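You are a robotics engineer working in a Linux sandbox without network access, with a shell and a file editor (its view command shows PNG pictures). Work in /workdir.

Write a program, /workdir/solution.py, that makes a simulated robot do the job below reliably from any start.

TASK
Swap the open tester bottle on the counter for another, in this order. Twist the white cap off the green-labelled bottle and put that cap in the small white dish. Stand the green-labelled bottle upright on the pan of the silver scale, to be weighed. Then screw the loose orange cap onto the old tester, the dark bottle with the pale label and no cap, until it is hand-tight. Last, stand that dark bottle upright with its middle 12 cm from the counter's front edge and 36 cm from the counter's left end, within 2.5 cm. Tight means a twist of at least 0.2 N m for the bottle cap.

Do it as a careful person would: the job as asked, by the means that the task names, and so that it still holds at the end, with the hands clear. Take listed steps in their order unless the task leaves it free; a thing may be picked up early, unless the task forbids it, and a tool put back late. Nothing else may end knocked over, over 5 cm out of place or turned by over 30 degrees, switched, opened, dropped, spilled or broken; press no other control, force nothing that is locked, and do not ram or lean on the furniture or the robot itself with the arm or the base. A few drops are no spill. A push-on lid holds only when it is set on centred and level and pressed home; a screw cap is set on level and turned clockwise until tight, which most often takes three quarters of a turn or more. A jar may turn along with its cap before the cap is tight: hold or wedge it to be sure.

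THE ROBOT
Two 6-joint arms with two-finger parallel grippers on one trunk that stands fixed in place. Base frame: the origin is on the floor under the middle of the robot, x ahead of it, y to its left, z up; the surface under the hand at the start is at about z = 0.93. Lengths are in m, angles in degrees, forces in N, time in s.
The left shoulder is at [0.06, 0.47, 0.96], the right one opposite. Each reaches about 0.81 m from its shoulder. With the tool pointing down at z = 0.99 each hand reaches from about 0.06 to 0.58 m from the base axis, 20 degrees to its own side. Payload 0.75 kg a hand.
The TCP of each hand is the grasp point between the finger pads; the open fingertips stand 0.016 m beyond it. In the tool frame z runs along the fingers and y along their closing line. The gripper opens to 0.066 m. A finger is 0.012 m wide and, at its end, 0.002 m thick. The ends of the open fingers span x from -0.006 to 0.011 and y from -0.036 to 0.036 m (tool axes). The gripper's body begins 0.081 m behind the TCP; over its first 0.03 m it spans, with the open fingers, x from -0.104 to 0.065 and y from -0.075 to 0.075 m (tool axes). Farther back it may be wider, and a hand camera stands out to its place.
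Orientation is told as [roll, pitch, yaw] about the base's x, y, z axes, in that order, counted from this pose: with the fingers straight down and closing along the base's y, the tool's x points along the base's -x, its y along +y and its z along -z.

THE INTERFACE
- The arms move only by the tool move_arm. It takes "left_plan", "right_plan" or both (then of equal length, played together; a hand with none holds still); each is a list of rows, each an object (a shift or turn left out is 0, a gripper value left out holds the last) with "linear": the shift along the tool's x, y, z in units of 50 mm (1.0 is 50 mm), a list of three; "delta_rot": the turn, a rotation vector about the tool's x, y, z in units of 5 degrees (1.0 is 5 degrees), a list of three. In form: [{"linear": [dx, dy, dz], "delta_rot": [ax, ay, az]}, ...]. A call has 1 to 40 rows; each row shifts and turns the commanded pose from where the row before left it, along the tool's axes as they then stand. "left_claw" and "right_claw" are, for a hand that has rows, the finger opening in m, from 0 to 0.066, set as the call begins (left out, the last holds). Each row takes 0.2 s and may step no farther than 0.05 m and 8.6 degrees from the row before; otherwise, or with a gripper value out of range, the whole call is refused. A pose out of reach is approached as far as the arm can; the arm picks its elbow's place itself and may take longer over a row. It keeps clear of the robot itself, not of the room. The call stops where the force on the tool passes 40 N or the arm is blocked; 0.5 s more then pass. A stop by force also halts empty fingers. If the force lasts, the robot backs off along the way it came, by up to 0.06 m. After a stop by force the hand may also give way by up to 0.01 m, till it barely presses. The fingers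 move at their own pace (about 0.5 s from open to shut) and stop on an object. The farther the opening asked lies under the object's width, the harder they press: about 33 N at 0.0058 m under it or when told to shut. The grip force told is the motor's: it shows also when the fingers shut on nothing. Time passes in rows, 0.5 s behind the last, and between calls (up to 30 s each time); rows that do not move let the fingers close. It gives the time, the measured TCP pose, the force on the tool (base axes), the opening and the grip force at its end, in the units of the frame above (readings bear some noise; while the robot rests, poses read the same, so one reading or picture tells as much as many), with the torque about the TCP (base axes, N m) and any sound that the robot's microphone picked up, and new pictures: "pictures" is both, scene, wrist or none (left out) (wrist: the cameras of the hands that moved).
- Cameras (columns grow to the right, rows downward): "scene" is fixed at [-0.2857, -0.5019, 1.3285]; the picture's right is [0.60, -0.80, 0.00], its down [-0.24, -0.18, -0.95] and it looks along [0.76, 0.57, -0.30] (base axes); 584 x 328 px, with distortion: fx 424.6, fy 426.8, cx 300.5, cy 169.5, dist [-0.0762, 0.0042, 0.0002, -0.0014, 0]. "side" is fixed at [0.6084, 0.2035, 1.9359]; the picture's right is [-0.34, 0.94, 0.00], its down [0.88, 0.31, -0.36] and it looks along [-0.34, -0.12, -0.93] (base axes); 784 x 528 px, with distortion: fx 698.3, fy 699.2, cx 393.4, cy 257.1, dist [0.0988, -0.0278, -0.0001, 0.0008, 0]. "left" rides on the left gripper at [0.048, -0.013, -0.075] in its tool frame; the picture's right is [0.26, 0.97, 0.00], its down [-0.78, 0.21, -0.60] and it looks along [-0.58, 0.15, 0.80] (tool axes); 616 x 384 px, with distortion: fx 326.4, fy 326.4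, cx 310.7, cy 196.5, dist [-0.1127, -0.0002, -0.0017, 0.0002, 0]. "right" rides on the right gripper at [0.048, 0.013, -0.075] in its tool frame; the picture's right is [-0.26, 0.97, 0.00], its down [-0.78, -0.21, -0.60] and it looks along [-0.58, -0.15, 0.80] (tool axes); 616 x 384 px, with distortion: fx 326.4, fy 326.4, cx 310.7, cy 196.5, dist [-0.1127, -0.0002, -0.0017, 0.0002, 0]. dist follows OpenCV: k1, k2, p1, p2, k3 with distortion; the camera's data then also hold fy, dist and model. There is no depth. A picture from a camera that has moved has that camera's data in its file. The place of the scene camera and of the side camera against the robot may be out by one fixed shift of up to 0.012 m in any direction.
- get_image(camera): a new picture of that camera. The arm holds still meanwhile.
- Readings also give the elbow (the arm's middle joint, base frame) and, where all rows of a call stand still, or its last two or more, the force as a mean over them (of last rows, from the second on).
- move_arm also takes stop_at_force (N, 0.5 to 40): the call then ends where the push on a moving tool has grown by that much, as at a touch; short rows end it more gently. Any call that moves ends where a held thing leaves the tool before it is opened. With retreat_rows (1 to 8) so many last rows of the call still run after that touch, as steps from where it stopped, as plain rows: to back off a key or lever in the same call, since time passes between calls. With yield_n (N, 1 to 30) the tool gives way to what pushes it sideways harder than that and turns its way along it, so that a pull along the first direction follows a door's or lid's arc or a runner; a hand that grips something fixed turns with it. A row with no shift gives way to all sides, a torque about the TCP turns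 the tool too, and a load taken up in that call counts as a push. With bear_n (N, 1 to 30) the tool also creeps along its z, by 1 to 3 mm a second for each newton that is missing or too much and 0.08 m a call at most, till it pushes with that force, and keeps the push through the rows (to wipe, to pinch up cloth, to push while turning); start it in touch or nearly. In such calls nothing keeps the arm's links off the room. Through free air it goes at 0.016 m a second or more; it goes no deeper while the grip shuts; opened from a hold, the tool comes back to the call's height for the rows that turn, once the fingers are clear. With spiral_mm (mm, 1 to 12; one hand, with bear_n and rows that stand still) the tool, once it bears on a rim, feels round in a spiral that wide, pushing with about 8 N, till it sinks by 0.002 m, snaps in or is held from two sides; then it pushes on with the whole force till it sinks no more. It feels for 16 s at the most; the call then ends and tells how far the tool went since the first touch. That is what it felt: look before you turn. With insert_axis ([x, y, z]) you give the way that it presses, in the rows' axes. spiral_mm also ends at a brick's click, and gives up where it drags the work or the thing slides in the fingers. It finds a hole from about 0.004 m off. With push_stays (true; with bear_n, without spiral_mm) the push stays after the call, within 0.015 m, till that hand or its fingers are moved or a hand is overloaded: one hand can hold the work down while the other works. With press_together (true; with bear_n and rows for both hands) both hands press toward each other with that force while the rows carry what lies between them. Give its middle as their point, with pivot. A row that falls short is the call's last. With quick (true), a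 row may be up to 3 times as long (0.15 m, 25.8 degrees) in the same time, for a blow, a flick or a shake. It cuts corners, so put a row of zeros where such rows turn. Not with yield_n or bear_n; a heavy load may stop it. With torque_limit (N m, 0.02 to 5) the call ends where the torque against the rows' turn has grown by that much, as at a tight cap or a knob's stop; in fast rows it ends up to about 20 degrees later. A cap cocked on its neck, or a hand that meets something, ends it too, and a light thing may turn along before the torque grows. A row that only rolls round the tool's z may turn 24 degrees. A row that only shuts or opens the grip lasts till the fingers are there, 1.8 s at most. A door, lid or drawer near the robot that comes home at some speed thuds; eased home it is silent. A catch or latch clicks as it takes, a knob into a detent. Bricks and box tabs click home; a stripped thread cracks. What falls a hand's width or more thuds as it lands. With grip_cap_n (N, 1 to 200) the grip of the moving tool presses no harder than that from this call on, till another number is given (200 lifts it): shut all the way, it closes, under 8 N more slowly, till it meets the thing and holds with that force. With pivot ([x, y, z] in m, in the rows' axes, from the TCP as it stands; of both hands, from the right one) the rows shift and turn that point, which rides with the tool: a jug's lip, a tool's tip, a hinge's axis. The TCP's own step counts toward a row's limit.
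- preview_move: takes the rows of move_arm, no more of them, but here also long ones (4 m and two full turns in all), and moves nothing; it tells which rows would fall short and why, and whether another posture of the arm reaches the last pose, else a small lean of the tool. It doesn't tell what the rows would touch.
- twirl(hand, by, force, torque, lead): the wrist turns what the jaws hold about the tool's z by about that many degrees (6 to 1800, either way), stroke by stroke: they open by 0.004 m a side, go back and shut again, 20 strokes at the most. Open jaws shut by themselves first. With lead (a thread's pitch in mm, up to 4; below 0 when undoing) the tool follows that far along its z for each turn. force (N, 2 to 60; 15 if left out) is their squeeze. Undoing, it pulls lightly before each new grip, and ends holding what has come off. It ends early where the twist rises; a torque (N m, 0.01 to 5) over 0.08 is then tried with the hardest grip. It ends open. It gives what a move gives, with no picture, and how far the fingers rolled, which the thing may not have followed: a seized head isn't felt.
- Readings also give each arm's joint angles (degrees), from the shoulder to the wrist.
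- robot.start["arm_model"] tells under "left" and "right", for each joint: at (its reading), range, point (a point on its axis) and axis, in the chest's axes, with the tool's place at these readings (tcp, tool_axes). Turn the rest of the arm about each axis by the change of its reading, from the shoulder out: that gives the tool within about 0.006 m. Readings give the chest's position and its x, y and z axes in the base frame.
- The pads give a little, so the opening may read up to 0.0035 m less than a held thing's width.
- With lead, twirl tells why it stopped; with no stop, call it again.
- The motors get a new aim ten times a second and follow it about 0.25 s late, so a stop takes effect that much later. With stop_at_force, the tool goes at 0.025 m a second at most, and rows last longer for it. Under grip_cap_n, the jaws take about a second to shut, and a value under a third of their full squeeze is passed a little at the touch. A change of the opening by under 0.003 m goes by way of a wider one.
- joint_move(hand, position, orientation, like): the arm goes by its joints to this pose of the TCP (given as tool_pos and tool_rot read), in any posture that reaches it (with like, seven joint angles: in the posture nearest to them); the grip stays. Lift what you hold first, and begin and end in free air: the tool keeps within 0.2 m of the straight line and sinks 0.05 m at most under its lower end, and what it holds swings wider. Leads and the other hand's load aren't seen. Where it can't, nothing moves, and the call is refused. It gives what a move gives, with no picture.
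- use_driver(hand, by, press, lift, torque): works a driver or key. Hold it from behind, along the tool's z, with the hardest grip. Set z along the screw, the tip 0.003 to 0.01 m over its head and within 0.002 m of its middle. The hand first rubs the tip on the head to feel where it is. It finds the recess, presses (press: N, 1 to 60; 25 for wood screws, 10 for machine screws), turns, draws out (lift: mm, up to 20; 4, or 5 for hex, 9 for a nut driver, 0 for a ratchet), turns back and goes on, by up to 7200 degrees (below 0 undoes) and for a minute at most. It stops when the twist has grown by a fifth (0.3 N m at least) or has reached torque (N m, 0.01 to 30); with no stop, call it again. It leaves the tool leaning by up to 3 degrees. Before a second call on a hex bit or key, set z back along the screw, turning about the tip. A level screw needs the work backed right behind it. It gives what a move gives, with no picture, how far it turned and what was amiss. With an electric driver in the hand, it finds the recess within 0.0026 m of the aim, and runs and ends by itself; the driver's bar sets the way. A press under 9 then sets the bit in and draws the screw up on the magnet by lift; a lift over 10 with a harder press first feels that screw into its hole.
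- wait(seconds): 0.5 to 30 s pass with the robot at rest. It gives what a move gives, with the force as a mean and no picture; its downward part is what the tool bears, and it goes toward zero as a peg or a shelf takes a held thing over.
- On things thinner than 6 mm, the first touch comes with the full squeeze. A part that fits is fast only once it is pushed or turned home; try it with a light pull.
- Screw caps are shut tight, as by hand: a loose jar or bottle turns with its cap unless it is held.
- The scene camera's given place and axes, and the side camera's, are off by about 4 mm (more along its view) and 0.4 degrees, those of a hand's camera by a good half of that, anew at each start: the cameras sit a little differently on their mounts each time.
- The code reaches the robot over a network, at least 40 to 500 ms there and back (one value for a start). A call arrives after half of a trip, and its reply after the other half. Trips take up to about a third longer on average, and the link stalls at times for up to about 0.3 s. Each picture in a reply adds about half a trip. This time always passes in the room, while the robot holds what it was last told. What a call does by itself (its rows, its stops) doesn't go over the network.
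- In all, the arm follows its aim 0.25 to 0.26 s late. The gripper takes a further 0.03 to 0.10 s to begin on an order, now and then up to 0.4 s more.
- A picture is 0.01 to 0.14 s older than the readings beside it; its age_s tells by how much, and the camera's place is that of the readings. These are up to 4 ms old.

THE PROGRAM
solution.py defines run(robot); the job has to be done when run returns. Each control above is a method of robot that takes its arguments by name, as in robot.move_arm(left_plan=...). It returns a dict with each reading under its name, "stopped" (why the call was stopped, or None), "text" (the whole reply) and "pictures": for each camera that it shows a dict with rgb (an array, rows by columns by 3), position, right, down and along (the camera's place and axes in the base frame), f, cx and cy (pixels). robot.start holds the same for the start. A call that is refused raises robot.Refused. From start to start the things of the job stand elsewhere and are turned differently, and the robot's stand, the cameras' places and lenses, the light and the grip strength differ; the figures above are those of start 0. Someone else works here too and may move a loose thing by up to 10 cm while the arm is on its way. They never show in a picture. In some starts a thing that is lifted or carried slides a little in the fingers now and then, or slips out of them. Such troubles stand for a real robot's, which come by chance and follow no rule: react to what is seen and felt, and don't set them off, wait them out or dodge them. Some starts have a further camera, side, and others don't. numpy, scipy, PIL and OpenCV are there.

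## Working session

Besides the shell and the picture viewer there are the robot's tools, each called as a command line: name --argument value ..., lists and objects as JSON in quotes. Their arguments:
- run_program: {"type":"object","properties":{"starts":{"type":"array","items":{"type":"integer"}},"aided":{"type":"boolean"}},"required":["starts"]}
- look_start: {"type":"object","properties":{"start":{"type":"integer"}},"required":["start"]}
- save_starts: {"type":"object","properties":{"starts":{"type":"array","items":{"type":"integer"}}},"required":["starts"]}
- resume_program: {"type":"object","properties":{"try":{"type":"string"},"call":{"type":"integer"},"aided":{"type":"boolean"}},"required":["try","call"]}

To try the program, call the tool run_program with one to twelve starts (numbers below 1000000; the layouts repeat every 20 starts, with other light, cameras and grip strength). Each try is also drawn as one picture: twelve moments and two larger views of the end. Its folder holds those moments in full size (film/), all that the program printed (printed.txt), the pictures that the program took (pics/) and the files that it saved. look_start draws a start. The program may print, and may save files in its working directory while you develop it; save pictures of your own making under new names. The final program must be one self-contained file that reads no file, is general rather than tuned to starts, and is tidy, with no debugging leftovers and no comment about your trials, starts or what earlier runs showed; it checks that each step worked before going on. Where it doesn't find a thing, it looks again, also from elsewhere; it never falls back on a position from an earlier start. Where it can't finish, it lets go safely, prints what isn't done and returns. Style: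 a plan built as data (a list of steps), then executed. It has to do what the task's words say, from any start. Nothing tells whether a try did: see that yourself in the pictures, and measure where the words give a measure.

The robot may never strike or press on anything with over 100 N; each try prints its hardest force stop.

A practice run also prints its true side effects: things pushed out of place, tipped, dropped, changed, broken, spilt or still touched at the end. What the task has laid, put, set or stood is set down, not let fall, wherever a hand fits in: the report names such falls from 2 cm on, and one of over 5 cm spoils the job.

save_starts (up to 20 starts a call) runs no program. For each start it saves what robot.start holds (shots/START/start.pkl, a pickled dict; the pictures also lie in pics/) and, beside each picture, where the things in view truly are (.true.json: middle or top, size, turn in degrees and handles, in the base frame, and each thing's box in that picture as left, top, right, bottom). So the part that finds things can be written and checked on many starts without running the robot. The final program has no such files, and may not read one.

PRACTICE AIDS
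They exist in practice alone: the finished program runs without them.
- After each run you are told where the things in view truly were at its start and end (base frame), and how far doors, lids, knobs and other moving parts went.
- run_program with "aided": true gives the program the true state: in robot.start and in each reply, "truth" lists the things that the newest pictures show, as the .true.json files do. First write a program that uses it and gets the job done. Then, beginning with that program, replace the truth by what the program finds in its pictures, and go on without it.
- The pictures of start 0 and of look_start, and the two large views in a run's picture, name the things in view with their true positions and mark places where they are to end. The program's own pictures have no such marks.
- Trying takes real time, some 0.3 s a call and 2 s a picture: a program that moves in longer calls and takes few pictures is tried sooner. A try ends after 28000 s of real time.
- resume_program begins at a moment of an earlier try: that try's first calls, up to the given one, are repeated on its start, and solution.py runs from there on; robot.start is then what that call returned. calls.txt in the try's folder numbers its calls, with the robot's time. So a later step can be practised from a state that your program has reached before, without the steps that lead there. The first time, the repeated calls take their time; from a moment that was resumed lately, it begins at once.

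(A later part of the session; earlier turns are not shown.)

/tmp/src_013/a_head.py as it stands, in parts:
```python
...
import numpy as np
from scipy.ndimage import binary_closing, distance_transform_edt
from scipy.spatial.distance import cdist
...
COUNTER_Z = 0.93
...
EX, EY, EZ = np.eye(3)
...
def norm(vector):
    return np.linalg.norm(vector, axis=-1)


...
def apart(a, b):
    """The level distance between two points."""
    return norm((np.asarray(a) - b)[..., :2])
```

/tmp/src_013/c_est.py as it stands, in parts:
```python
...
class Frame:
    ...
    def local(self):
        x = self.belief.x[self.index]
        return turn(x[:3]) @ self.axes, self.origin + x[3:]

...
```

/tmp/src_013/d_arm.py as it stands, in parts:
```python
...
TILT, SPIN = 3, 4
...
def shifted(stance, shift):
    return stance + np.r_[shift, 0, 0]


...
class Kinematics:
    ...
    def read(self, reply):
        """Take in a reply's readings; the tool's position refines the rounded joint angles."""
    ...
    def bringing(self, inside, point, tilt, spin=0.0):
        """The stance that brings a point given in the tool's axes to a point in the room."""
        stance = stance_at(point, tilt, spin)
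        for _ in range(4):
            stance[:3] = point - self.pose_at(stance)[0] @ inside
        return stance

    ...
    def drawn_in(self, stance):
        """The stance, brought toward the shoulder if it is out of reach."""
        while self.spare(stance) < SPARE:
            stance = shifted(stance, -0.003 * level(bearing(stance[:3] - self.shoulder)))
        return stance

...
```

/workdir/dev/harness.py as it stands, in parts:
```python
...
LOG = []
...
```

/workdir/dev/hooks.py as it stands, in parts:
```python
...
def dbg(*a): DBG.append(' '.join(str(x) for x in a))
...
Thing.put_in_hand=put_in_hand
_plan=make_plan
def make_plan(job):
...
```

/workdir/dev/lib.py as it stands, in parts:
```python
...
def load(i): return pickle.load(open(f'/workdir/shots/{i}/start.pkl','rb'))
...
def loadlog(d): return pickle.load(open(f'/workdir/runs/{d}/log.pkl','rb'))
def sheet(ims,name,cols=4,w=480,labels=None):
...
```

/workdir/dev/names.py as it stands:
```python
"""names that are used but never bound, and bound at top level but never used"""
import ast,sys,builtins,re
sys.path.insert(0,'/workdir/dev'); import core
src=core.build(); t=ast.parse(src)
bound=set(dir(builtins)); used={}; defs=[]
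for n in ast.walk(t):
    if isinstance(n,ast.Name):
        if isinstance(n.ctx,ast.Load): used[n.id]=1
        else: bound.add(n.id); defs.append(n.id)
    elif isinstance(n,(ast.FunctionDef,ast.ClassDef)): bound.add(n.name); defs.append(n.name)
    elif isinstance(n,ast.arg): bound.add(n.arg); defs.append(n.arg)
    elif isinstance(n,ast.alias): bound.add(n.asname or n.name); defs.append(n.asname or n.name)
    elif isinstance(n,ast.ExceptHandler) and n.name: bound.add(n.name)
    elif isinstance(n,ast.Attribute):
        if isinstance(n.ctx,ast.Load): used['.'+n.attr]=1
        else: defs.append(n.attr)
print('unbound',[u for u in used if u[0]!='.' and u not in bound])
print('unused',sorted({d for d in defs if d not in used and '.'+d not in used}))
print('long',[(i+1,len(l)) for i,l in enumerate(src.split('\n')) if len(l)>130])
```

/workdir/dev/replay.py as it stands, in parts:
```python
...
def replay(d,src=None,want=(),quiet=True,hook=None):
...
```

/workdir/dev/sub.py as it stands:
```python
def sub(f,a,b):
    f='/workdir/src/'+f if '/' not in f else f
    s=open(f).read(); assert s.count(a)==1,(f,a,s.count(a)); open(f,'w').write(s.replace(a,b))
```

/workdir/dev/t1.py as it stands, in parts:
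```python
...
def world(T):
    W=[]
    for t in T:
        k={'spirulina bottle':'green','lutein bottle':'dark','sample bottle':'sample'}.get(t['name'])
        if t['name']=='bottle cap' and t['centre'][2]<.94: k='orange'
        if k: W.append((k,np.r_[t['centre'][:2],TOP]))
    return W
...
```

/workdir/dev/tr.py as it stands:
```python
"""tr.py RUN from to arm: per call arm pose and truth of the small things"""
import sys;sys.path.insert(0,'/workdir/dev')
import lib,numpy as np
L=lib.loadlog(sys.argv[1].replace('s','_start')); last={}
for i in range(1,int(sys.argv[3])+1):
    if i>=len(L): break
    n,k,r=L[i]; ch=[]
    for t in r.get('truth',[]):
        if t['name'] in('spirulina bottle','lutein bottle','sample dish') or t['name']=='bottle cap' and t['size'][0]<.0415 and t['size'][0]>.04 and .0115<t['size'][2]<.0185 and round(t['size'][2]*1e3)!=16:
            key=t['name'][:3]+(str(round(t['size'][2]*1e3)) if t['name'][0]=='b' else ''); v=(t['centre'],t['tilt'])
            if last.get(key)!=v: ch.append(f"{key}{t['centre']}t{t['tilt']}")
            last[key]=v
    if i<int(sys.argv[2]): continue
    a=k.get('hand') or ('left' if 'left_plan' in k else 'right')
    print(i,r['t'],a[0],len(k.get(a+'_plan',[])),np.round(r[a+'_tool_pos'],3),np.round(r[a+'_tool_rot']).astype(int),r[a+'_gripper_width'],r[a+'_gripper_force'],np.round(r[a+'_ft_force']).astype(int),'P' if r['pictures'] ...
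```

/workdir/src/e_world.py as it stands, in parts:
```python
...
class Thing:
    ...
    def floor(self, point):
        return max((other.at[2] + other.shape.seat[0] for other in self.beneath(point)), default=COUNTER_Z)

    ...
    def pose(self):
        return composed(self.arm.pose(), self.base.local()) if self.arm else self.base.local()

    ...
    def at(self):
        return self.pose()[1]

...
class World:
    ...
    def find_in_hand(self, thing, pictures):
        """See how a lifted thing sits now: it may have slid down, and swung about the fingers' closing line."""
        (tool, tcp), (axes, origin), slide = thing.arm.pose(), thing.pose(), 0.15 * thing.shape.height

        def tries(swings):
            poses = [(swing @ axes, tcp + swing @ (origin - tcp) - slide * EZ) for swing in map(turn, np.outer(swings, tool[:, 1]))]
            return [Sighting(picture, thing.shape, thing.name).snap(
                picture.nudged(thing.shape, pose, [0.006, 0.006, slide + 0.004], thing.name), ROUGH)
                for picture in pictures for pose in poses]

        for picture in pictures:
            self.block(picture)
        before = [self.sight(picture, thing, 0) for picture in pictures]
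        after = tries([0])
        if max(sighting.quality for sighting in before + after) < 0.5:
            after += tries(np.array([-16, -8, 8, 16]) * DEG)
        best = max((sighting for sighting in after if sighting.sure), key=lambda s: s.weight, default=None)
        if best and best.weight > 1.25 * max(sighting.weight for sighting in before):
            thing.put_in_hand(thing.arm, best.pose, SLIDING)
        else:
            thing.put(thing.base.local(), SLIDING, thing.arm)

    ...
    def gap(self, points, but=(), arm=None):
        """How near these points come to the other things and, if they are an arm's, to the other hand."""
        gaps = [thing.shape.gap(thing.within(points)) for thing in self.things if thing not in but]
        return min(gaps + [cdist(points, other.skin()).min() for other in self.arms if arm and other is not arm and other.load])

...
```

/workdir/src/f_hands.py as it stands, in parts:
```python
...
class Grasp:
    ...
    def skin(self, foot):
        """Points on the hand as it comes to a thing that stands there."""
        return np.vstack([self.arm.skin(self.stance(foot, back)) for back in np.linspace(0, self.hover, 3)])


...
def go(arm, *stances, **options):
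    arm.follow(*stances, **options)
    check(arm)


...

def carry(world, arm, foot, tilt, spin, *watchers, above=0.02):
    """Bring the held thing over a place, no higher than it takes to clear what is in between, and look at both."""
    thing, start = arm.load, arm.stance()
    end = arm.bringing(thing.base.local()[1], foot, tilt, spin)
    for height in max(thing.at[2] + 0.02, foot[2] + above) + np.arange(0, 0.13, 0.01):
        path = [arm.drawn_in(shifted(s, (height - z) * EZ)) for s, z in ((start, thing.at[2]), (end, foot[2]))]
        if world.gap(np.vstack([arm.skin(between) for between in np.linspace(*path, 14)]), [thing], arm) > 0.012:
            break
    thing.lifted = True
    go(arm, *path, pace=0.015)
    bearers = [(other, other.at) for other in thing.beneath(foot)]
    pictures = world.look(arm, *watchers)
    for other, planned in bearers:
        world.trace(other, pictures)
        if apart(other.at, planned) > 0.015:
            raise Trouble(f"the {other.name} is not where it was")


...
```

run_program --starts '[2,12,22,23,24,25,26,27]' --aided true

```text
start 2: the program ran to its end; ended at 505 s after 223 calls; force stops 0; side effects: none; picture: runs/014_start2/film.png
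truly, at the start (base frame, m): spirulina bottle middle [0.5, -0.11, 0.974], turned -90.0 degrees; bottle cap middle [0.5, -0.11, 1.013], turned -90.0 degrees; sample dish middle [0.557, -0.359, 0.947], turned 116.0 degrees; scale pan top [0.548, 0.07, 0.948], turned -90.0 degrees; lutein bottle middle [0.596, -0.142, 0.979], turned 124.0 degrees; stocking counter top [0.66, -0.552, 0.93], turned -90.0 degrees; bottle cap middle [0.595, -0.5, 1.036], turned -30.0 degrees; bottle cap middle [0.62, -0.26, 0.936], turned -90.0 degrees; scale tare button middle [0.444, 0.015, 0.949], slid to -0.0 (shut 0.0, open 0.002); collagen bottle middle [0.595, -0.5, 0.987], turned -30.0 degrees
truly, at the end (base frame, m): spirulina bottle middle [0.549, 0.069, 0.992], turned -50.0 degrees; bottle cap middle [0.557, -0.362, 0.946], turned 74.0 degrees; sample dish middle [0.557, -0.359, 0.947], turned 116.0 degrees; scale pan top [0.548, 0.07, 0.948], turned -90.0 degrees; lutein bottle middle [0.397, -0.152, 0.979], turned 153.0 degrees; stocking counter top [0.66, -0.552, 0.93], turned -90.0 degrees; bottle cap middle [0.397, -0.152, 1.025], turned 149.0 degrees; bottle cap middle [0.595, -0.5, 1.036], turned -30.0 degrees; collagen bottle middle [0.595, -0.5, 0.987], turned -30.0 degrees; scale tare button middle [0.444, 0.015, 0.949], slid to -0.0 (shut 0.0, open 0.002); scale middle [0.53, 0.07, 0.939], turned -90.0 degrees; bottle cap middle [0.61, -0.63, 1.016], turned -15.0 degrees; bottle cap middle [0.72, -0.38, 1.008], turned -80.0 degrees; calcium bottle middle [0.61, -0.63, 0.976], turned -15.0 degrees; bottle cap middle [0.69, -0.54, 1.008], turned 40.0 degrees
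truly, parts that move: scale tare button slides from 0 (shut) to 2 (open) mm: -0 at the start, -0 to -0 on the way, -0 at the end; printer power switch turns from -12 (shut) to 12 (open) degrees: 12 at the start, 12 to 12 on the way, 12 at the end; print button slides from 0 (shut) to 3 (open) mm: -0 at the start, -0 to -0 on the way, -0 at the end; cards drawer slides from 0 (shut) to 400 (open) mm: 0 at the start, 0 to 0 on the way, 0 at the end; spray bottle trigger turns from 0 (shut) to 20 (open) degrees: -0 at the start, -0 to -0 on the way, -0 at the end
Done.
calls 224 pics 51 cpu 25

start 12: the program ran to its end; ended at 487 s after 231 calls; force stops 0; side effects: none; picture: runs/014_start12/film.png
truly, at the start (base frame, m): spirulina bottle middle [0.45, -0.11, 0.974], turned -90.0 degrees; bottle cap middle [0.45, -0.11, 1.013], turned -90.0 degrees; sample dish middle [0.432, -0.268, 0.947], turned 120.0 degrees; scale pan top [0.498, 0.07, 0.948], turned -90.0 degrees; lutein bottle middle [0.576, -0.131, 0.979], turned 166.0 degrees; scale tare button middle [0.394, 0.015, 0.949], slid to -0.0 (shut 0.0, open 0.002); bottle cap middle [0.57, -0.26, 0.936], turned -90.0 degrees; bottle cap middle [0.545, -0.5, 1.036], turned -30.0 degrees; scale middle [0.48, 0.07, 0.939], turned -90.0 degrees; bottle cap middle [0.675, -0.23, 1.008], turned 66.0 degrees; collagen bottle middle [0.545, -0.5, 0.987], turned -30.0 degrees
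truly, at the end (base frame, m): spirulina bottle middle [0.499, 0.07, 0.992], turned -51.0 degrees; bottle cap middle [0.431, -0.269, 0.946], turned 148.0 degrees; sample dish middle [0.432, -0.268, 0.947], turned 120.0 degrees; scale pan top [0.498, 0.07, 0.948], turned -90.0 degrees; lutein bottle middle [0.347, -0.151, 0.979], turned -171.0 degrees; bottle cap middle [0.347, -0.151, 1.025], turned 145.0 degrees; bottle cap middle [0.545, -0.5, 1.036], turned -30.0 degrees; collagen bottle middle [0.545, -0.5, 0.987], turned -30.0 degrees; scale middle [0.48, 0.07, 0.939], turned -90.0 degrees; bottle cap middle [0.56, -0.63, 1.016], turned -15.0 degrees; bottle cap middle [0.67, -0.38, 1.008], turned -80.0 degrees; scale tare button middle [0.394, 0.015, 0.949], slid to -0.0 (shut 0.0, open 0.002); sample bottle middle [0.67, -0.38, 0.971], turned -80.0 degrees; calcium bottle middle [0.56, -0.63, 0.976], turned -15.0 degrees; bottle cap middle [0.675, -0.23, 1.008], turned 66.0 degrees; sample bottle middle [0.675, -0.23, 0.971], turned 66.0 degrees
truly, parts that move: scale tare button slides from 0 (shut) to 2 (open) mm: -0 at the start, -0 to -0 on the way, -0 at the end; printer power switch turns from -12 (shut) to 12 (open) degrees: 12 at the start, 12 to 12 on the way, 12 at the end; print button slides from 0 (shut) to 3 (open) mm: -0 at the start, -0 to -0 on the way, -0 at the end; cards drawer slides from 0 (shut) to 400 (open) mm: 0 at the start, 0 to 0 on the way, 0 at the end; spray bottle trigger turns from 0 (shut) to 20 (open) degrees: -0 at the start, -0 to -0 on the way, -0 at the end; printer lid turns from 0 (shut) to 105 (open) degrees: -0 at the start, -0 to -0 on the way, -0 at the end
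Done.
calls 232 pics 51 cpu 24

start 22: the program ran to its end; ended at 475 s after 225 calls; force stops 0; side effects: none; picture: runs/014_start22/film.png
truly, at the start (base frame, m): spirulina bottle middle [0.5, -0.11, 0.974], turned -90.0 degrees; bottle cap middle [0.5, -0.11, 1.013], turned -90.0 degrees; sample dish middle [0.557, -0.359, 0.947], turned 116.0 degrees; scale pan top [0.548, 0.07, 0.948], turned -90.0 degrees; lutein bottle middle [0.596, -0.142, 0.979], turned 124.0 degrees; stocking counter top [0.66, -0.552, 0.93], turned -90.0 degrees; scale tare button middle [0.444, 0.015, 0.949], slid to -0.0 (shut 0.0, open 0.002); bottle cap middle [0.62, -0.26, 0.936], turned -90.0 degrees; scale middle [0.53, 0.07, 0.939], turned -90.0 degrees; bottle cap middle [0.595, -0.5, 1.036], turned -30.0 degrees
truly, at the end (base frame, m): spirulina bottle middle [0.55, 0.069, 0.992], turned -51.0 degrees; bottle cap middle [0.559, -0.359, 0.946], turned 164.0 degrees; sample dish middle [0.557, -0.359, 0.947], turned 116.0 degrees; scale pan top [0.548, 0.07, 0.948], turned -90.0 degrees; lutein bottle middle [0.394, -0.153, 0.979], turned 147.0 degrees; stocking counter top [0.66, -0.552, 0.93], turned -90.0 degrees; bottle cap middle [0.394, -0.153, 1.025], turned 150.0 degrees; bottle cap middle [0.595, -0.5, 1.036], turned -30.0 degrees; collagen bottle middle [0.595, -0.5, 0.987], turned -30.0 degrees; scale tare button middle [0.444, 0.015, 0.949], slid to -0.0 (shut 0.0, open 0.002); scale middle [0.53, 0.07, 0.939], turned -90.0 degrees; bottle cap middle [0.61, -0.63, 1.016], turned -15.0 degrees; bottle cap middle [0.72, -0.38, 1.008], turned -80.0 degrees; calcium bottle middle [0.61, -0.63, 0.976], turned -15.0 degrees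; bottle cap middle [0.69, -0.54, 1.008], turned 40.0 degrees
truly, parts that move: scale tare button slides from 0 (shut) to 2 (open) mm: -0 at the start, -0 to -0 on the way, -0 at the end; printer power switch turns from -12 (shut) to 12 (open) degrees: 12 at the start, 12 to 12 on the way, 12 at the end; print button slides from 0 (shut) to 3 (open) mm: -0 at the start, -0 to -0 on the way, -0 at the end; cards drawer slides from 0 (shut) to 400 (open) mm: 0 at the start, 0 to 0 on the way, 0 at the end; spray bottle trigger turns from 0 (shut) to 20 (open) degrees: -0 at the start, -0 to -0 on the way, -0 at the end
Done.
calls 226 pics 51 cpu 24

start 23: the program ran to its end; ended at 403 s after 227 calls; force stops 0; side effects: none; picture: runs/014_start23/film.png
truly, at the start (base frame, m): spirulina bottle middle [0.45, -0.16, 0.974], turned -90.0 degrees; bottle cap middle [0.45, -0.16, 1.013], turned -90.0 degrees; sample dish middle [0.32, -0.306, 0.947], turned 12.0 degrees; scale pan top [0.498, 0.02, 0.948], turned -90.0 degrees; lutein bottle middle [0.559, -0.19, 0.979], turned 11.0 degrees; stocking counter top [0.61, -0.602, 0.93], turned -90.0 degrees; scale tare button middle [0.394, -0.035, 0.949], slid to -0.0 (shut 0.0, open 0.002); bottle cap middle [0.57, -0.31, 0.936], turned -90.0 degrees; bottle cap middle [0.545, -0.55, 1.036], turned -30.0 degrees; bottle cap middle [0.675, -0.28, 1.008], turned 66.0 degrees; collagen bottle middle [0.545, -0.55, 0.987], turned -30.0 degrees; scale middle [0.48, 0.02, 0.939], turned -90.0 degrees; sample bottle middle [0.675, -0.28, 0.971], turned 66.0 degrees; bottle cap middle [0.67, -0.43, 1.008], turned -80.0 degrees; sample bottle middle [0.67, -0.43, 0.971], turned -80.0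 degrees; printer power switch middle [0.712, -0.174, 0.992], turned to 12.0 degrees (shut -12.0, open 12.0)
truly, at the end (base frame, m): spirulina bottle middle [0.5, 0.02, 0.992], turned -49.0 degrees; bottle cap middle [0.319, -0.306, 0.946], turned -146.0 degrees; sample dish middle [0.32, -0.306, 0.947], turned 12.0 degrees; scale pan top [0.498, 0.02, 0.948], turned -90.0 degrees; lutein bottle middle [0.349, -0.2, 0.979], turned 40.0 degrees; stocking counter top [0.61, -0.602, 0.93], turned -90.0 degrees; bottle cap middle [0.349, -0.2, 1.025], turned 154.0 degrees; bottle cap middle [0.545, -0.55, 1.036], turned -30.0 degrees; collagen bottle middle [0.545, -0.55, 0.987], turned -30.0 degrees; scale tare button middle [0.394, -0.035, 0.949], slid to -0.0 (shut 0.0, open 0.002); bottle cap middle [0.67, -0.43, 1.008], turned -80.0 degrees; bottle cap middle [0.675, -0.28, 1.008], turned 66.0 degrees; sample bottle middle [0.67, -0.43, 0.971], turned -80.0 degrees; sample bottle middle [0.675, -0.28, 0.971], turned 66.0 degrees; bottle cap middle [0.56, -0.68, 1.016], turned -15.0 degrees; scale middle [0.48, 0.02, 0.939], turned -90.0 degrees
truly, parts that move: scale tare button slides from 0 (shut) to 2 (open) mm: -0 at the start, -0 to -0 on the way, -0 at the end; printer power switch turns from -12 (shut) to 12 (open) degrees: 12 at the start, 12 to 12 on the way, 12 at the end; print button slides from 0 (shut) to 3 (open) mm: -0 at the start, -0 to -0 on the way, -0 at the end; cards drawer slides from 0 (shut) to 400 (open) mm: 0 at the start, 0 to 0 on the way, 0 at the end; spray bottle trigger turns from 0 (shut) to 20 (open) degrees: -0 at the start, -0 to -0 on the way, -0 at the end
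Done.
calls 228 pics 51 cpu 24

start 24: the program ran to its end; ended at 435 s after 238 calls; force stops 0; side effects: none; picture: runs/014_start24/film.png
truly, at the start (base frame, m): spirulina bottle middle [0.45, -0.06, 0.974], turned -90.0 degrees; bottle cap middle [0.45, -0.06, 1.013], turned -90.0 degrees; sample dish middle [0.455, -0.277, 0.947], turned 2.0 degrees; scale pan top [0.498, 0.12, 0.948], turned -90.0 degrees; lutein bottle middle [0.541, -0.097, 0.979], turned 114.0 degrees; stocking counter top [0.61, -0.502, 0.93], turned -90.0 degrees; bottle cap middle [0.57, -0.21, 0.936], turned -90.0 degrees; scale tare button middle [0.394, 0.065, 0.949], slid to -0.0 (shut 0.0, open 0.002); bottle cap middle [0.545, -0.45, 1.036], turned -30.0 degrees; collagen bottle middle [0.545, -0.45, 0.987], turned -30.0 degrees; bottle cap middle [0.675, -0.18, 1.008], turned 66.0 degrees; bottle cap middle [0.67, -0.33, 1.008], turned -80.0 degrees; sample bottle middle [0.675, -0.18, 0.971], turned 66.0 degrees; scale middle [0.48, 0.12, 0.939], turned -90.0 degrees; sample bottle middle [0.67, -0.33, 0.971], turned -80.0 degrees
truly, at the end (base frame, m): spirulina bottle middle [0.499, 0.12, 0.992], turned -65.0 degrees; bottle cap middle [0.452, -0.275, 0.946], turned 131.0 degrees; sample dish middle [0.455, -0.277, 0.947], turned 2.0 degrees; scale pan top [0.498, 0.12, 0.948], turned -90.0 degrees; lutein bottle middle [0.35, -0.101, 0.979], turned 141.0 degrees; stocking counter top [0.61, -0.502, 0.93], turned -90.0 degrees; bottle cap middle [0.545, -0.45, 1.036], turned -30.0 degrees; bottle cap middle [0.35, -0.101, 1.025], turned 148.0 degrees; collagen bottle middle [0.545, -0.45, 0.987], turned -30.0 degrees; bottle cap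 middle [0.56, -0.58, 1.016], turned -15.0 degrees; scale middle [0.48, 0.12, 0.939], turned -90.0 degrees; scale tare button middle [0.394, 0.065, 0.949], slid to -0.0 (shut 0.0, open 0.002); calcium bottle middle [0.56, -0.58, 0.976], turned -15.0 degrees; bottle cap middle [0.67, -0.33, 1.008], turned -80.0 degrees; vitamin bottle middle [0.64, -0.49, 0.971], turned 40.0 degrees; sample bottle middle [0.67, -0.33, 0.971], turned -80.0 degrees
truly, parts that move: scale tare button slides from 0 (shut) to 2 (open) mm: -0 at the start, -0 to -0 on the way, -0 at the end; printer power switch turns from -12 (shut) to 12 (open) degrees: 12 at the start, 12 to 12 on the way, 12 at the end; print button slides from 0 (shut) to 3 (open) mm: -0 at the start, -0 to -0 on the way, -0 at the end; cards drawer slides from 0 (shut) to 400 (open) mm: 0 at the start, 0 to 0 on the way, 0 at the end; spray bottle trigger turns from 0 (shut) to 20 (open) degrees: -0 at the start, -0 to -0 on the way, -0 at the end
Trouble with 'bring the green-labelled bottle between the hands': the green-labelled bottle slipped out of the fingers.
Done.
calls 239 pics 50 cpu 24

start 25: the program ran to its end; ended at 417 s after 222 calls; force stops 0; side effects: none; picture: runs/014_start25/film.png
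truly, at the start (base frame, m): spirulina bottle middle [0.45, -0.11, 0.974], turned -90.0 degrees; bottle cap middle [0.45, -0.11, 1.013], turned -90.0 degrees; sample dish middle [0.397, -0.266, 0.947], turned -6.0 degrees; scale pan top [0.498, 0.07, 0.948], turned -90.0 degrees; lutein bottle middle [0.542, -0.151, 0.979], turned -19.0 degrees; stocking counter top [0.61, -0.552, 0.93], turned -90.0 degrees; bottle cap middle [0.545, -0.5, 1.036], turned -30.0 degrees; bottle cap middle [0.57, -0.26, 0.936], turned -90.0 degrees; collagen bottle middle [0.545, -0.5, 0.987], turned -30.0 degrees; scale tare button middle [0.394, 0.015, 0.949], slid to -0.0 (shut 0.0, open 0.002); bottle cap middle [0.675, -0.23, 1.008], turned 66.0 degrees; bottle cap middle [0.67, -0.38, 1.008], turned -80.0 degrees; sample bottle middle [0.675, -0.23, 0.971], turned 66.0 degrees; sample bottle middle [0.67, -0.38, 0.971], turned -80.0 degrees; bottle cap middle [0.64, -0.54, 1.008], turned 40.0 degrees
truly, at the end (base frame, m): spirulina bottle middle [0.499, 0.07, 0.992], turned -49.0 degrees; bottle cap middle [0.396, -0.265, 0.946], turned -119.0 degrees; sample dish middle [0.397, -0.266, 0.947], turned -6.0 degrees; scale pan top [0.498, 0.07, 0.948], turned -90.0 degrees; lutein bottle middle [0.351, -0.15, 0.979], turned 8.0 degrees; stocking counter top [0.61, -0.552, 0.93], turned -90.0 degrees; bottle cap middle [0.351, -0.15, 1.025], turned 150.0 degrees; bottle cap middle [0.545, -0.5, 1.036], turned -30.0 degrees; collagen bottle middle [0.545, -0.5, 0.987], turned -30.0 degrees; bottle cap middle [0.56, -0.63, 1.016], turned -15.0 degrees; bottle cap middle [0.67, -0.38, 1.008], turned -80.0 degrees; scale middle [0.48, 0.07, 0.939], turned -90.0 degrees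; bottle cap middle [0.64, -0.54, 1.008], turned 40.0 degrees; scale tare button middle [0.394, 0.015, 0.949], slid to -0.0 (shut 0.0, open 0.002); sample bottle middle [0.67, -0.38, 0.971], turned -80.0 degrees; calcium bottle middle [0.56, -0.63, 0.976], turned -15.0 degrees
truly, parts that move: scale tare button slides from 0 (shut) to 2 (open) mm: -0 at the start, -0 to -0 on the way, -0 at the end; printer power switch turns from -12 (shut) to 12 (open) degrees: 12 at the start, 12 to 12 on the way, 12 at the end; print button slides from 0 (shut) to 3 (open) mm: -0 at the start, -0 to -0 on the way, -0 at the end; cards drawer slides from 0 (shut) to 400 (open) mm: 0 at the start, 0 to 0 on the way, 0 at the end; spray bottle trigger turns from 0 (shut) to 20 (open) degrees: -0 at the start, -0 to -0 on the way, -0 at the end
Done.
calls 223 pics 51 cpu 23

start 26: the program ran to its end; ended at 426 s after 242 calls; force stops 0; side effects: none; picture: runs/014_start26/film.png
truly, at the start (base frame, m): spirulina bottle middle [0.5, -0.11, 0.974], turned -90.0 degrees; bottle cap middle [0.5, -0.11, 1.013], turned -90.0 degrees; sample dish middle [0.556, -0.363, 0.947], turned 79.0 degrees; scale pan top [0.548, 0.07, 0.948], turned -90.0 degrees; lutein bottle middle [0.615, -0.146, 0.979], turned -105.0 degrees; stocking counter top [0.66, -0.552, 0.93], turned -90.0 degrees; scale tare button middle [0.444, 0.015, 0.949], slid to -0.0 (shut 0.0, open 0.002); bottle cap middle [0.62, -0.26, 0.936], turned -90.0 degrees; scale middle [0.53, 0.07, 0.939], turned -90.0 degrees; bottle cap middle [0.595, -0.5, 1.036], turned -30.0 degrees
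truly, at the end (base frame, m): spirulina bottle middle [0.551, 0.069, 0.992], turned -48.0 degrees; bottle cap middle [0.557, -0.363, 0.946], turned 166.0 degrees; sample dish middle [0.556, -0.363, 0.947], turned 79.0 degrees; scale pan top [0.548, 0.07, 0.948], turned -90.0 degrees; lutein bottle middle [0.399, -0.151, 0.979], turned -85.0 degrees; stocking counter top [0.66, -0.552, 0.93], turned -90.0 degrees; bottle cap middle [0.399, -0.151, 1.024], turned 144.0 degrees; bottle cap middle [0.595, -0.5, 1.036], turned -30.0 degrees; collagen bottle middle [0.595, -0.5, 0.987], turned -30.0 degrees; scale tare button middle [0.444, 0.015, 0.949], slid to -0.0 (shut 0.0, open 0.002); scale middle [0.53, 0.07, 0.939], turned -90.0 degrees; bottle cap middle [0.61, -0.63, 1.016], turned -15.0 degrees; bottle cap middle [0.72, -0.38, 1.008], turned -80.0 degrees
truly, parts that move: scale tare button slides from 0 (shut) to 2 (open) mm: -0 at the start, -0 to -0 on the way, -0 at the end; printer power switch turns from -12 (shut) to 12 (open) degrees: 12 at the start, 12 to 12 on the way, 12 at the end; print button slides from 0 (shut) to 3 (open) mm: -0 at the start, -0 to -0 on the way, -0 at the end; cards drawer slides from 0 (shut) to 400 (open) mm: 0 at the start, 0 to 0 on the way, 0 at the end; spray bottle trigger turns from 0 (shut) to 20 (open) degrees: -0 at the start, -0 to -0 on the way, -0 at the end
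Done.
calls 243 pics 51 cpu 24

start 27: the program ran to its end; ended at 522 s after 236 calls; force stops 0; side effects: none; picture: runs/014_start27/film.png
truly, at the start (base frame, m): spirulina bottle middle [0.45, 0.24, 0.974], turned -90.0 degrees; bottle cap middle [0.45, 0.24, 1.013], turned -90.0 degrees; sample dish middle [0.464, -0.026, 0.947], turned -163.0 degrees; scale pan top [0.498, 0.42, 0.948], turned -90.0 degrees; lutein bottle middle [0.571, 0.211, 0.979], turned 12.0 degrees; stocking counter top [0.61, -0.201, 0.93], turned -90.0 degrees; scale tare button middle [0.394, 0.365, 0.949], slid to -0.0 (shut 0.0, open 0.002); bottle cap middle [0.54, -0.38, 1.009], turned -60.0 degrees; bottle cap middle [0.535, -0.62, 1.017], turned -70.0 degrees; scale middle [0.48, 0.42, 0.939], turned -90.0 degrees; zinc bottle middle [0.54, -0.38, 0.972], turned -60.0 degrees; fish oil bottle middle [0.535, -0.62, 0.975], turned -70.0 degrees; bottle cap middle [0.56, -0.28, 1.016], turned -15.0 degrees; calcium bottle middle [0.56, -0.28, 0.976], turned -15.0 degrees; bottle cap middle [0.645, -0.37, 1.032], turned 170.0 degrees; bottle cap middle [0.64, -0.59, 1.032], turned -50.0 degrees
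truly, at the end (base frame, m): spirulina bottle middle [0.501, 0.422, 0.992], turned -65.0 degrees; bottle cap middle [0.457, -0.028, 0.946], turned -145.0 degrees; sample dish middle [0.46, -0.029, 0.947], turned -161.0 degrees; scale pan top [0.498, 0.42, 0.948], turned -90.0 degrees; lutein bottle middle [0.352, 0.202, 0.979], turned -7.0 degrees; stocking counter top [0.61, -0.201, 0.93], turned -90.0 degrees; bottle cap middle [0.352, 0.202, 1.025], turned -28.0 degrees; scale tare button middle [0.394, 0.365, 0.949], slid to -0.0 (shut 0.0, open 0.002); scale middle [0.48, 0.42, 0.939], turned -90.0 degrees; bottle cap middle [0.54, -0.38, 1.009], turned -60.0 degrees; bottle cap middle [0.56, -0.28, 1.016], turned -15.0 degrees; zinc bottle middle [0.54, -0.38, 0.972], turned -60.0 degrees; calcium bottle middle [0.56, -0.28, 0.976], turned -15.0 degrees; bottle cap middle [0.545, -0.15, 1.036], turned -30.0 degrees; bottle cap middle [0.645, -0.37, 1.032], turned 170.0 degrees; collagen bottle middle [0.545, -0.15, 0.987], turned -30.0 degrees
truly, parts that move: scale tare button slides from 0 (shut) to 2 (open) mm: -0 at the start, -0 to -0 on the way, -0 at the end; printer power switch turns from -12 (shut) to 12 (open) degrees: 12 at the start, 12 to 12 on the way, 12 at the end; cards drawer slides from 0 (shut) to 400 (open) mm: 0 at the start, 0 to 0 on the way, 0 at the end; print button slides from 0 (shut) to 3 (open) mm: -0 at the start, -0 to -0 on the way, -0 at the end; spray bottle trigger turns from 0 (shut) to 20 (open) degrees: -0 at the start, -0 to -0 on the way, -0 at the end; printer lid turns from 0 (shut) to 105 (open) degrees: -0 at the start, -0 to -0 on the way, -0 at the end
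Trouble with 'bring the dark bottle between the hands': the dark bottle is not where it was.
Done.
calls 237 pics 53 cpu 26
```

```bash
cd /workdir; for d in runs/014_*; do echo $d $(grep -o "REL.*" $d/dbg.txt | tail -2| tr '\n' ' ') "| steps" $(grep "  tw" $d/dbg.txt | tail -1 | wc -w) $(grep "  tw" $d/dbg.txt | tail -1 | awk '{print $(NF-3),$(NF-2),$(NF-1),$NF}'); grep -E "SLID|TROUBLE|   #|see where" $d/dbg.txt | cut -c1-150; done; python3 dev/slide.py '014_*' | sed 's/| [0-9]*:cap18 slid [^|]*//g' | cut -c1-300
```

```text
runs/014_start12 REL [ 0.3 -0.5 7.3] REL [-0.3 0.2 -5.4] | steps 35 0.31 0.38 0.41 0.43
  SLID dark bottle [-3. -4. -3.] 6
  SLID orange cap [-1.  1.  1.] 5
runs/014_start2 REL [-1. -0.1 9.1] REL [-0.2 -0.1 -5.6] | steps 34 0.21 0.32 0.39 0.5
runs/014_start22 REL [0.1 0.2 5.9] REL [-0.2 0. -5.1] | steps 33 0.1 0.25 0.33 0.43
runs/014_start23 REL [-0.1 -0.5 7.3] REL [-0.1 -0.1 -4.6] | steps 34 0.27 0.28 0.37 0.42
  SLID orange cap [-1.  1.  2.] 5
runs/014_start24 REL [-2.3 2.3 6.6] REL [-0.9 0.9 -6.2] | steps 34 0.24 0.31 0.41 0.46
TROUBLE 37 the green-labelled bottle slipped out of the fingers
STEP 38 see where a thing has got to right
  SLID dark bottle [  2.   1. -23.] 0
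runs/014_start25 REL [-0.3 -0.2 7.8] REL [-0.3 -0. -4.3] | steps 33 0.08 0.26 0.4 0.42
  SLID green-labelled bottle [ 0. -0.  1.] 0
  SLID orange cap [-1.  1.  0.] 5
runs/014_start26 REL [ 0.9 -1.2 7.4] REL [-0.1 -0.3 -4.5] | steps 35 0.34 0.42 0.41 0.78
  SLID dark bottle [  2.   3. -12.] 0
  SLID orange cap [-1.  1.  2.] 5
runs/014_start27 REL [-0.2 0.2 8.4] REL [-0.2 -0.2 -5.2] | steps 34 0.26 0.28 0.41 0.44
TROUBLE 111 the dark bottle is not where it was
STEP 112 see where a thing has got to left
014_start12 | grip 33 | 112:lut slid [1 2 2] t0>5
014_start2 | grip 32 
014_start22 | grip 33 
014_start23 | grip 32
014_start24 | grip 27 
014_start25 | grip 33
014_start26 | grip 32 | 118:lut slid [ 4  2 12] t0>0
014_start27 | grip 33 | 109:lut moved [-26  -9   0] | 110:lut moved [-53 -17   0] | 168:cap13 slid [-8 -6  0] t0>1
```

```bash
cd /workdir; sed -n 1,22p runs/014_start24/dbg.txt | cut -c1-170; python3 dev/tr.py 014s24 29 36 | cut -c1-220
```

```text
STEP 1 find the things and the counter's corner None
STEP 25 bring the green-labelled bottle between the hands None
  look 26 r gre* -6,0,0 | dis -9,0,0 | dar* -6,-1,0 | ora* -8,-1,0
  look 29 r gre* -6,1,0 | dar* -6,-1,0
TROUBLE 37 the green-labelled bottle slipped out of the fingers
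STEP 38 see where a thing has got to right
  look 40 r gre* -7,1,0 | dis* -9,0,0 | dar* -6,0,0
STEP 41 hold the green-labelled bottle right
  look 45 r gre* -7,1,0 | dis* -9,0,0 | dar* -6,0,0
  look 47 l gre* -6,1,0 | dar* -5,-1,0
  look 50 l gre* -6,1,0 | dar* -5,-1,0
STEP 55 twist the white cap off right
  look 56 r gre*^ -5,1,2
  look 59 r gre*^ -5,1,2
  tw 65 -0.12 -0.08 -0.09 -0.11 -0.1 -0.05
STEP 90 put the white cap in the dish right
  look 91 r gre^ -5,1,1 | whi*^ -6,0,0 t1 | dis* -8,0,0 | ora* -7,-1,0
  look 97 r gre^ -5,2,1 | whi* -7,0,0 | dis* -8,0,0 | ora* -7,-1,0
STEP 98 stand the green-labelled bottle on the pan right
  look 100 lr gre*^ -4,-1,2 | whi* -7,0,0 | dis* -8,0,0 | dar* -5,-1,0
  look 108 r gre* -1,3,0 | whi* -7,-1,0 | dis* -8,-1,0 | dar* -5,-1,0
STEP 109 bring the dark bottle between the hands right
29 68.0 r 1 [ 0.436 -0.067  1.041] [ -4 -21  53] 0.066 0.0 [1 3 7] P 
30 69.4 r 2 [ 0.436 -0.068  1.034] [ -4 -20  52] 0.066 0.0 [-10 -12  -5]  
31 70.7 r 3 [ 0.448 -0.055  0.992] [ -4 -21  52] 0.066 0.0 [2 3 7]  
32 71.8 r 2 [ 0.449 -0.053  0.992] [ -4 -21  53] 0.066 0.0 [-3 -4  2]  
33 72.8 r 2 [ 0.448 -0.054  0.988] [ -4 -21  53] 0.066 0.1 [-2 -3  1]  
34 74.3 r 3 [ 0.448 -0.055  0.988] [ -4 -21  53] 0.0511 27.2 [2 3 6]  
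35 77.9 r 13 [ 0.326 -0.113  1.016] [ -4 -22  59] 0.0397 26.5 [ 9 10  7]   spi[0.33, -0.116, 0.974]t0 bot18[0.33, -0.116, 1.013]t0
36 79.4 r 3 [ 0.326 -0.113  1.015] [ -4 -22  59] 0.0656 0.1 [6 7 3]   spi[0.331, -0.116, 0.974]t0 bot18[0.331, -0.116, 1.013]t0
```

```bash
cd /workdir; cp -r src /tmp/src_014; cat > /tmp/e5.py <<'E'
import sys;sys.path.insert(0,'/workdir/dev')
from sub import sub
sub('e_world.py','''        if best and best.weight > 1.25 * max(sighting.weight for sighting in before):
''','''        if best and norm(best.pose[1] - origin) > 0.004 and best.weight > 1.25 * max(sighting.weight for sighting in before):
''')
s=open('/workdir/src/f_hands.py').read()
a=s.index('def carry('); b=s.index('    bearers = [(other, other.at)')
sub('f_hands.py',s[a:b],'''def course(world, arm, end, foot, above):
    """Stances that take the held thing straight to where `end` has it at `foot`, rising only where it has to."""
    thing, start = arm.load, arm.stance()
    line = np.linspace(shifted(start, -thing.at[2] * EZ), shifted(end, -foot[2] * EZ), 2 + int(apart(start, end) / 0.025))
    height, heights = thing.floor(thing.at) + 0.02 if thing.lifted else thing.at[2] + 0.02, []
    for stance in line:
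        while height < COUNTER_Z + 0.15 and world.gap(arm.skin(shifted(stance, height * EZ)), [thing], arm) < 0.012:
            height += 0.005
        heights.append(height)
    heights = np.maximum(heights + [foot[2] + above] * 2, height * (np.arange(len(line) + 2) >= len(line)))[2:]
    return [arm.drawn_in(shifted(stance, z * EZ)) for stance, z in zip(line, heights)]


def carry(world, arm, foot, tilt, spin, *watchers, above=0.02):
    """Bring the held thing over a place in short legs, checking the grip after each, and look at both."""
    thing = arm.load
    stances = course(world, arm, arm.bringing(thing.base.local()[1], foot, tilt, spin), foot, above)
    thing.lifted = True
    for leg in np.array_split(stances, (len(stances) + 1) // 2):
        go(arm, *leg, pace=0.015)
''')
E
python3 /tmp/e5.py; sed -n '/^def course/,/^def set_down/p' src/f_hands.py
```

```text
def course(world, arm, end, foot, above):
    """Stances that take the held thing straight to where `end` has it at `foot`, rising only where it has to."""
    thing, start = arm.load, arm.stance()
    line = np.linspace(shifted(start, -thing.at[2] * EZ), shifted(end, -foot[2] * EZ), 2 + int(apart(start, end) / 0.025))
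    height, heights = thing.floor(thing.at) + 0.02 if thing.lifted else thing.at[2] + 0.02, []
    for stance in line:
        while height < COUNTER_Z + 0.15 and world.gap(arm.skin(shifted(stance, height * EZ)), [thing], arm) < 0.012:
            height += 0.005
        heights.append(height)
    heights = np.maximum(heights + [foot[2] + above] * 2, height * (np.arange(len(line) + 2) >= len(line)))[2:]
    return [arm.drawn_in(shifted(stance, z * EZ)) for stance, z in zip(line, heights)]


def carry(world, arm, foot, tilt, spin, *watchers, above=0.02):
    """Bring the held thing over a place in short legs, checking the grip after each, and look at both."""
    thing = arm.load
    stances = course(world, arm, arm.bringing(thing.base.local()[1], foot, tilt, spin), foot, above)
    thing.lifted = True
    for leg in np.array_split(stances, (len(stances) + 1) // 2):
        go(arm, *leg, pace=0.015)
    bearers = [(other, other.at) for other in thing.beneath(foot)]
    pictures = world.look(arm, *watchers)
    for other, planned in bearers:
        world.trace(other, pictures)
        if apart(other.at, planned) > 0.015:
            raise Trouble(f"the {other.name} is not where it was")


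def set_down(arm, foot, tilt, spin):
```

```bash
cd /workdir; cat > /tmp/e6.py <<'E'
import sys;sys.path.insert(0,'/workdir/dev')
from sub import sub
sub('f_hands.py','''    height, heights = thing.floor(thing.at) + 0.02 if thing.lifted else thing.at[2] + 0.02, []
''','''    height, heights = thing.at[2] + 0.02, []
''')
sub('f_hands.py','''    heights = np.maximum(heights + [foot[2] + above] * 2, height * (np.arange(len(line) + 2) >= len(line)))[2:]
''','''    heights = heights[1:-1] + [max(height, foot[2] + above)] * 2
''')
sub('/workdir/dev/hooks.py','''_plan=make_plan''','''_course=course
def course(W,arm,end,foot,above):
    S=_course(W,arm,end,foot,above); dbg('  course',len(LOG),arm.load.name[:5],arm.name[0],f'tilt {np.degrees(end[TILT]):.0f}',[int(1e3*(s[2]-arm.stance()[2]+arm.load.at[2]-COUNTER_Z)) for s in S]); return S
_plan=make_plan''')
E
python3 /tmp/e6.py; python3 dev/names.py
cat > /tmp/h.py <<'E'
import sys;sys.path.insert(0,'/workdir/dev')
import lib,glob,os,numpy as np
for d in sorted(glob.glob('/workdir/runs/01[34]_*')):
    L=lib.loadlog(os.path.basename(d)); o=[]
    for nm,z0 in(('spirulina bottle',.974),('lutein bottle',.979)):
        z=np.array([next((t['centre'][2] for t in r.get('truth',[]) if t['name']==nm),np.nan) for n,k,r in L])-z0
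        z=z[~np.isnan(z)]; pk=[];cur=0
        for v in z:
            if v>.005 and abs(v-.018)>1e-4: cur=max(cur,v)
            elif cur and v<.002: pk.append(int(cur*1e3)); cur=0
        if cur: pk.append(int(cur*1e3))
        o.append(pk)
    print(os.path.basename(d),*o)
E
python3 /tmp/h.py | paste - - -
```

```text
unbound []
unused ['_', 'grip', 'run']
long [(218, 141), (219, 139), (1088, 132), (1145, 131), (1189, 133), (1509, 134), (1580, 139), (1611, 142), (1714, 137)]
013_start13 [17, 36] [10, 21]	013_start14 [17, 34] [15, 20]	013_start15 [10, 34] [103, 21]
013_start16 [15, 34] [21, 25]	013_start17 [14, 36] [16, 23]	013_start18 [36] [17, 21]
013_start19 [19, 34] [11, 23]	013_start20 [7, 34] [15, 9]	013_start21 [15, 36] [16, 21]
013_start5 [5, 32] [16, 21]	014_start12 [14, 28] [15, 21]	014_start2 [19, 32] [13, 23]
014_start22 [34] [16, 23]	014_start23 [15, 34] [14, 23]	014_start24 [32] [19, 9]
014_start25 [19, 34] [21]	014_start26 [15, 34] [5, 23]	014_start27 [22, 34] [5, 21]
```

```bash
cd /workdir; cat > /tmp/e7.py <<'E'
import sys;sys.path.insert(0,'/workdir/dev')
from sub import sub
s=open('/workdir/src/f_hands.py').read()
a=s.index('    height, heights = thing.at[2] + 0.02, []'); b=s.index('    return [arm.drawn_in(shifted(stance, z * EZ))')
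sub('f_hands.py',s[a:b],'''    ends = thing.at[2] + 0.02, foot[2] + above
    heights = np.r_[ends[0], np.full(len(line) - 2, min(ends)), ends[1]]
    for i, stance in enumerate(line):
        while heights[i] < COUNTER_Z + 0.15 and world.gap(arm.skin(shifted(stance, heights[i] * EZ)), [thing], arm) < 0.012:
            heights[i] += 0.005
''')
sub('f_hands.py','zip(line, heights)]','zip(line, maximum_filter1d(heights, 3))]')
sub('a_head.py','import binary_closing, distance_transform_edt','import binary_closing, distance_transform_edt, maximum_filter1d')
E
python3 /tmp/e7.py; python3 dev/mk.py all hooks harness; cat > /tmp/t2.py <<'E'
import sys;sys.path.insert(0,'/workdir/dev')
import replay,lib,core,numpy as np,cv2
ims=[]
def hook(m,W,i):
    room=W.counter.shape.room; im=np.dstack([np.clip(room*3000,0,255).astype(np.uint8)]*3)
    im=cv2.resize(im,None,fx=6,fy=6,interpolation=0)
    L=lib.loadlog(D); seen={}
    for n,k,r in L[:25]:
        for t in r.get('truth',[]):
            if 'bottle' in t['name'] and 'cap' not in t['name'] or t['name'] in('sample dish',) or t['name']=='bottle cap' and t['centre'][2]<.95: seen[tuple(np.round(t['centre'],2))]=t
    for t in seen.values():
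        p=(np.array(t['centre'])-W.counter.at)[:2]*[1,-1]/m.CELL*6+3
        cv2.circle(im,(int(p[1]),int(p[0])),int(t['size'][0]/2/m.CELL*6),(255,0,0),1)
    ims.append(im[::-1])
for D in '013_start15','013_start13','014_start27','014_start26':
    replay.replay(D,None,[26],hook=hook)
lib.sheet(ims,'a',2,750)
E
python3 /tmp/t2.py 2>&1 | cut -c1-100
```

```text
26 gre q0.74 n65/72 dar q0.54 n28/38 ora q0.83 n38/40 sca q0.79 n51/58 cou q0.69 n9/9
26 gre q0.70 n68/74 dar q0.68 n55/66 ora q0.80 n37/39 sca q0.82 n48/53 cou q0.76 n13/13
26 gre q0.79 n66/71 dar q0.69 n76/102 ora q0.85 n28/28 dis q0.75 n18/18 sca q0.73 n13/13
26 gre q0.70 n68/75 dar q0.76 n58/63 ora q0.85 n39/40 sca q0.85 n55/59 cou q0.64 n7/7
```

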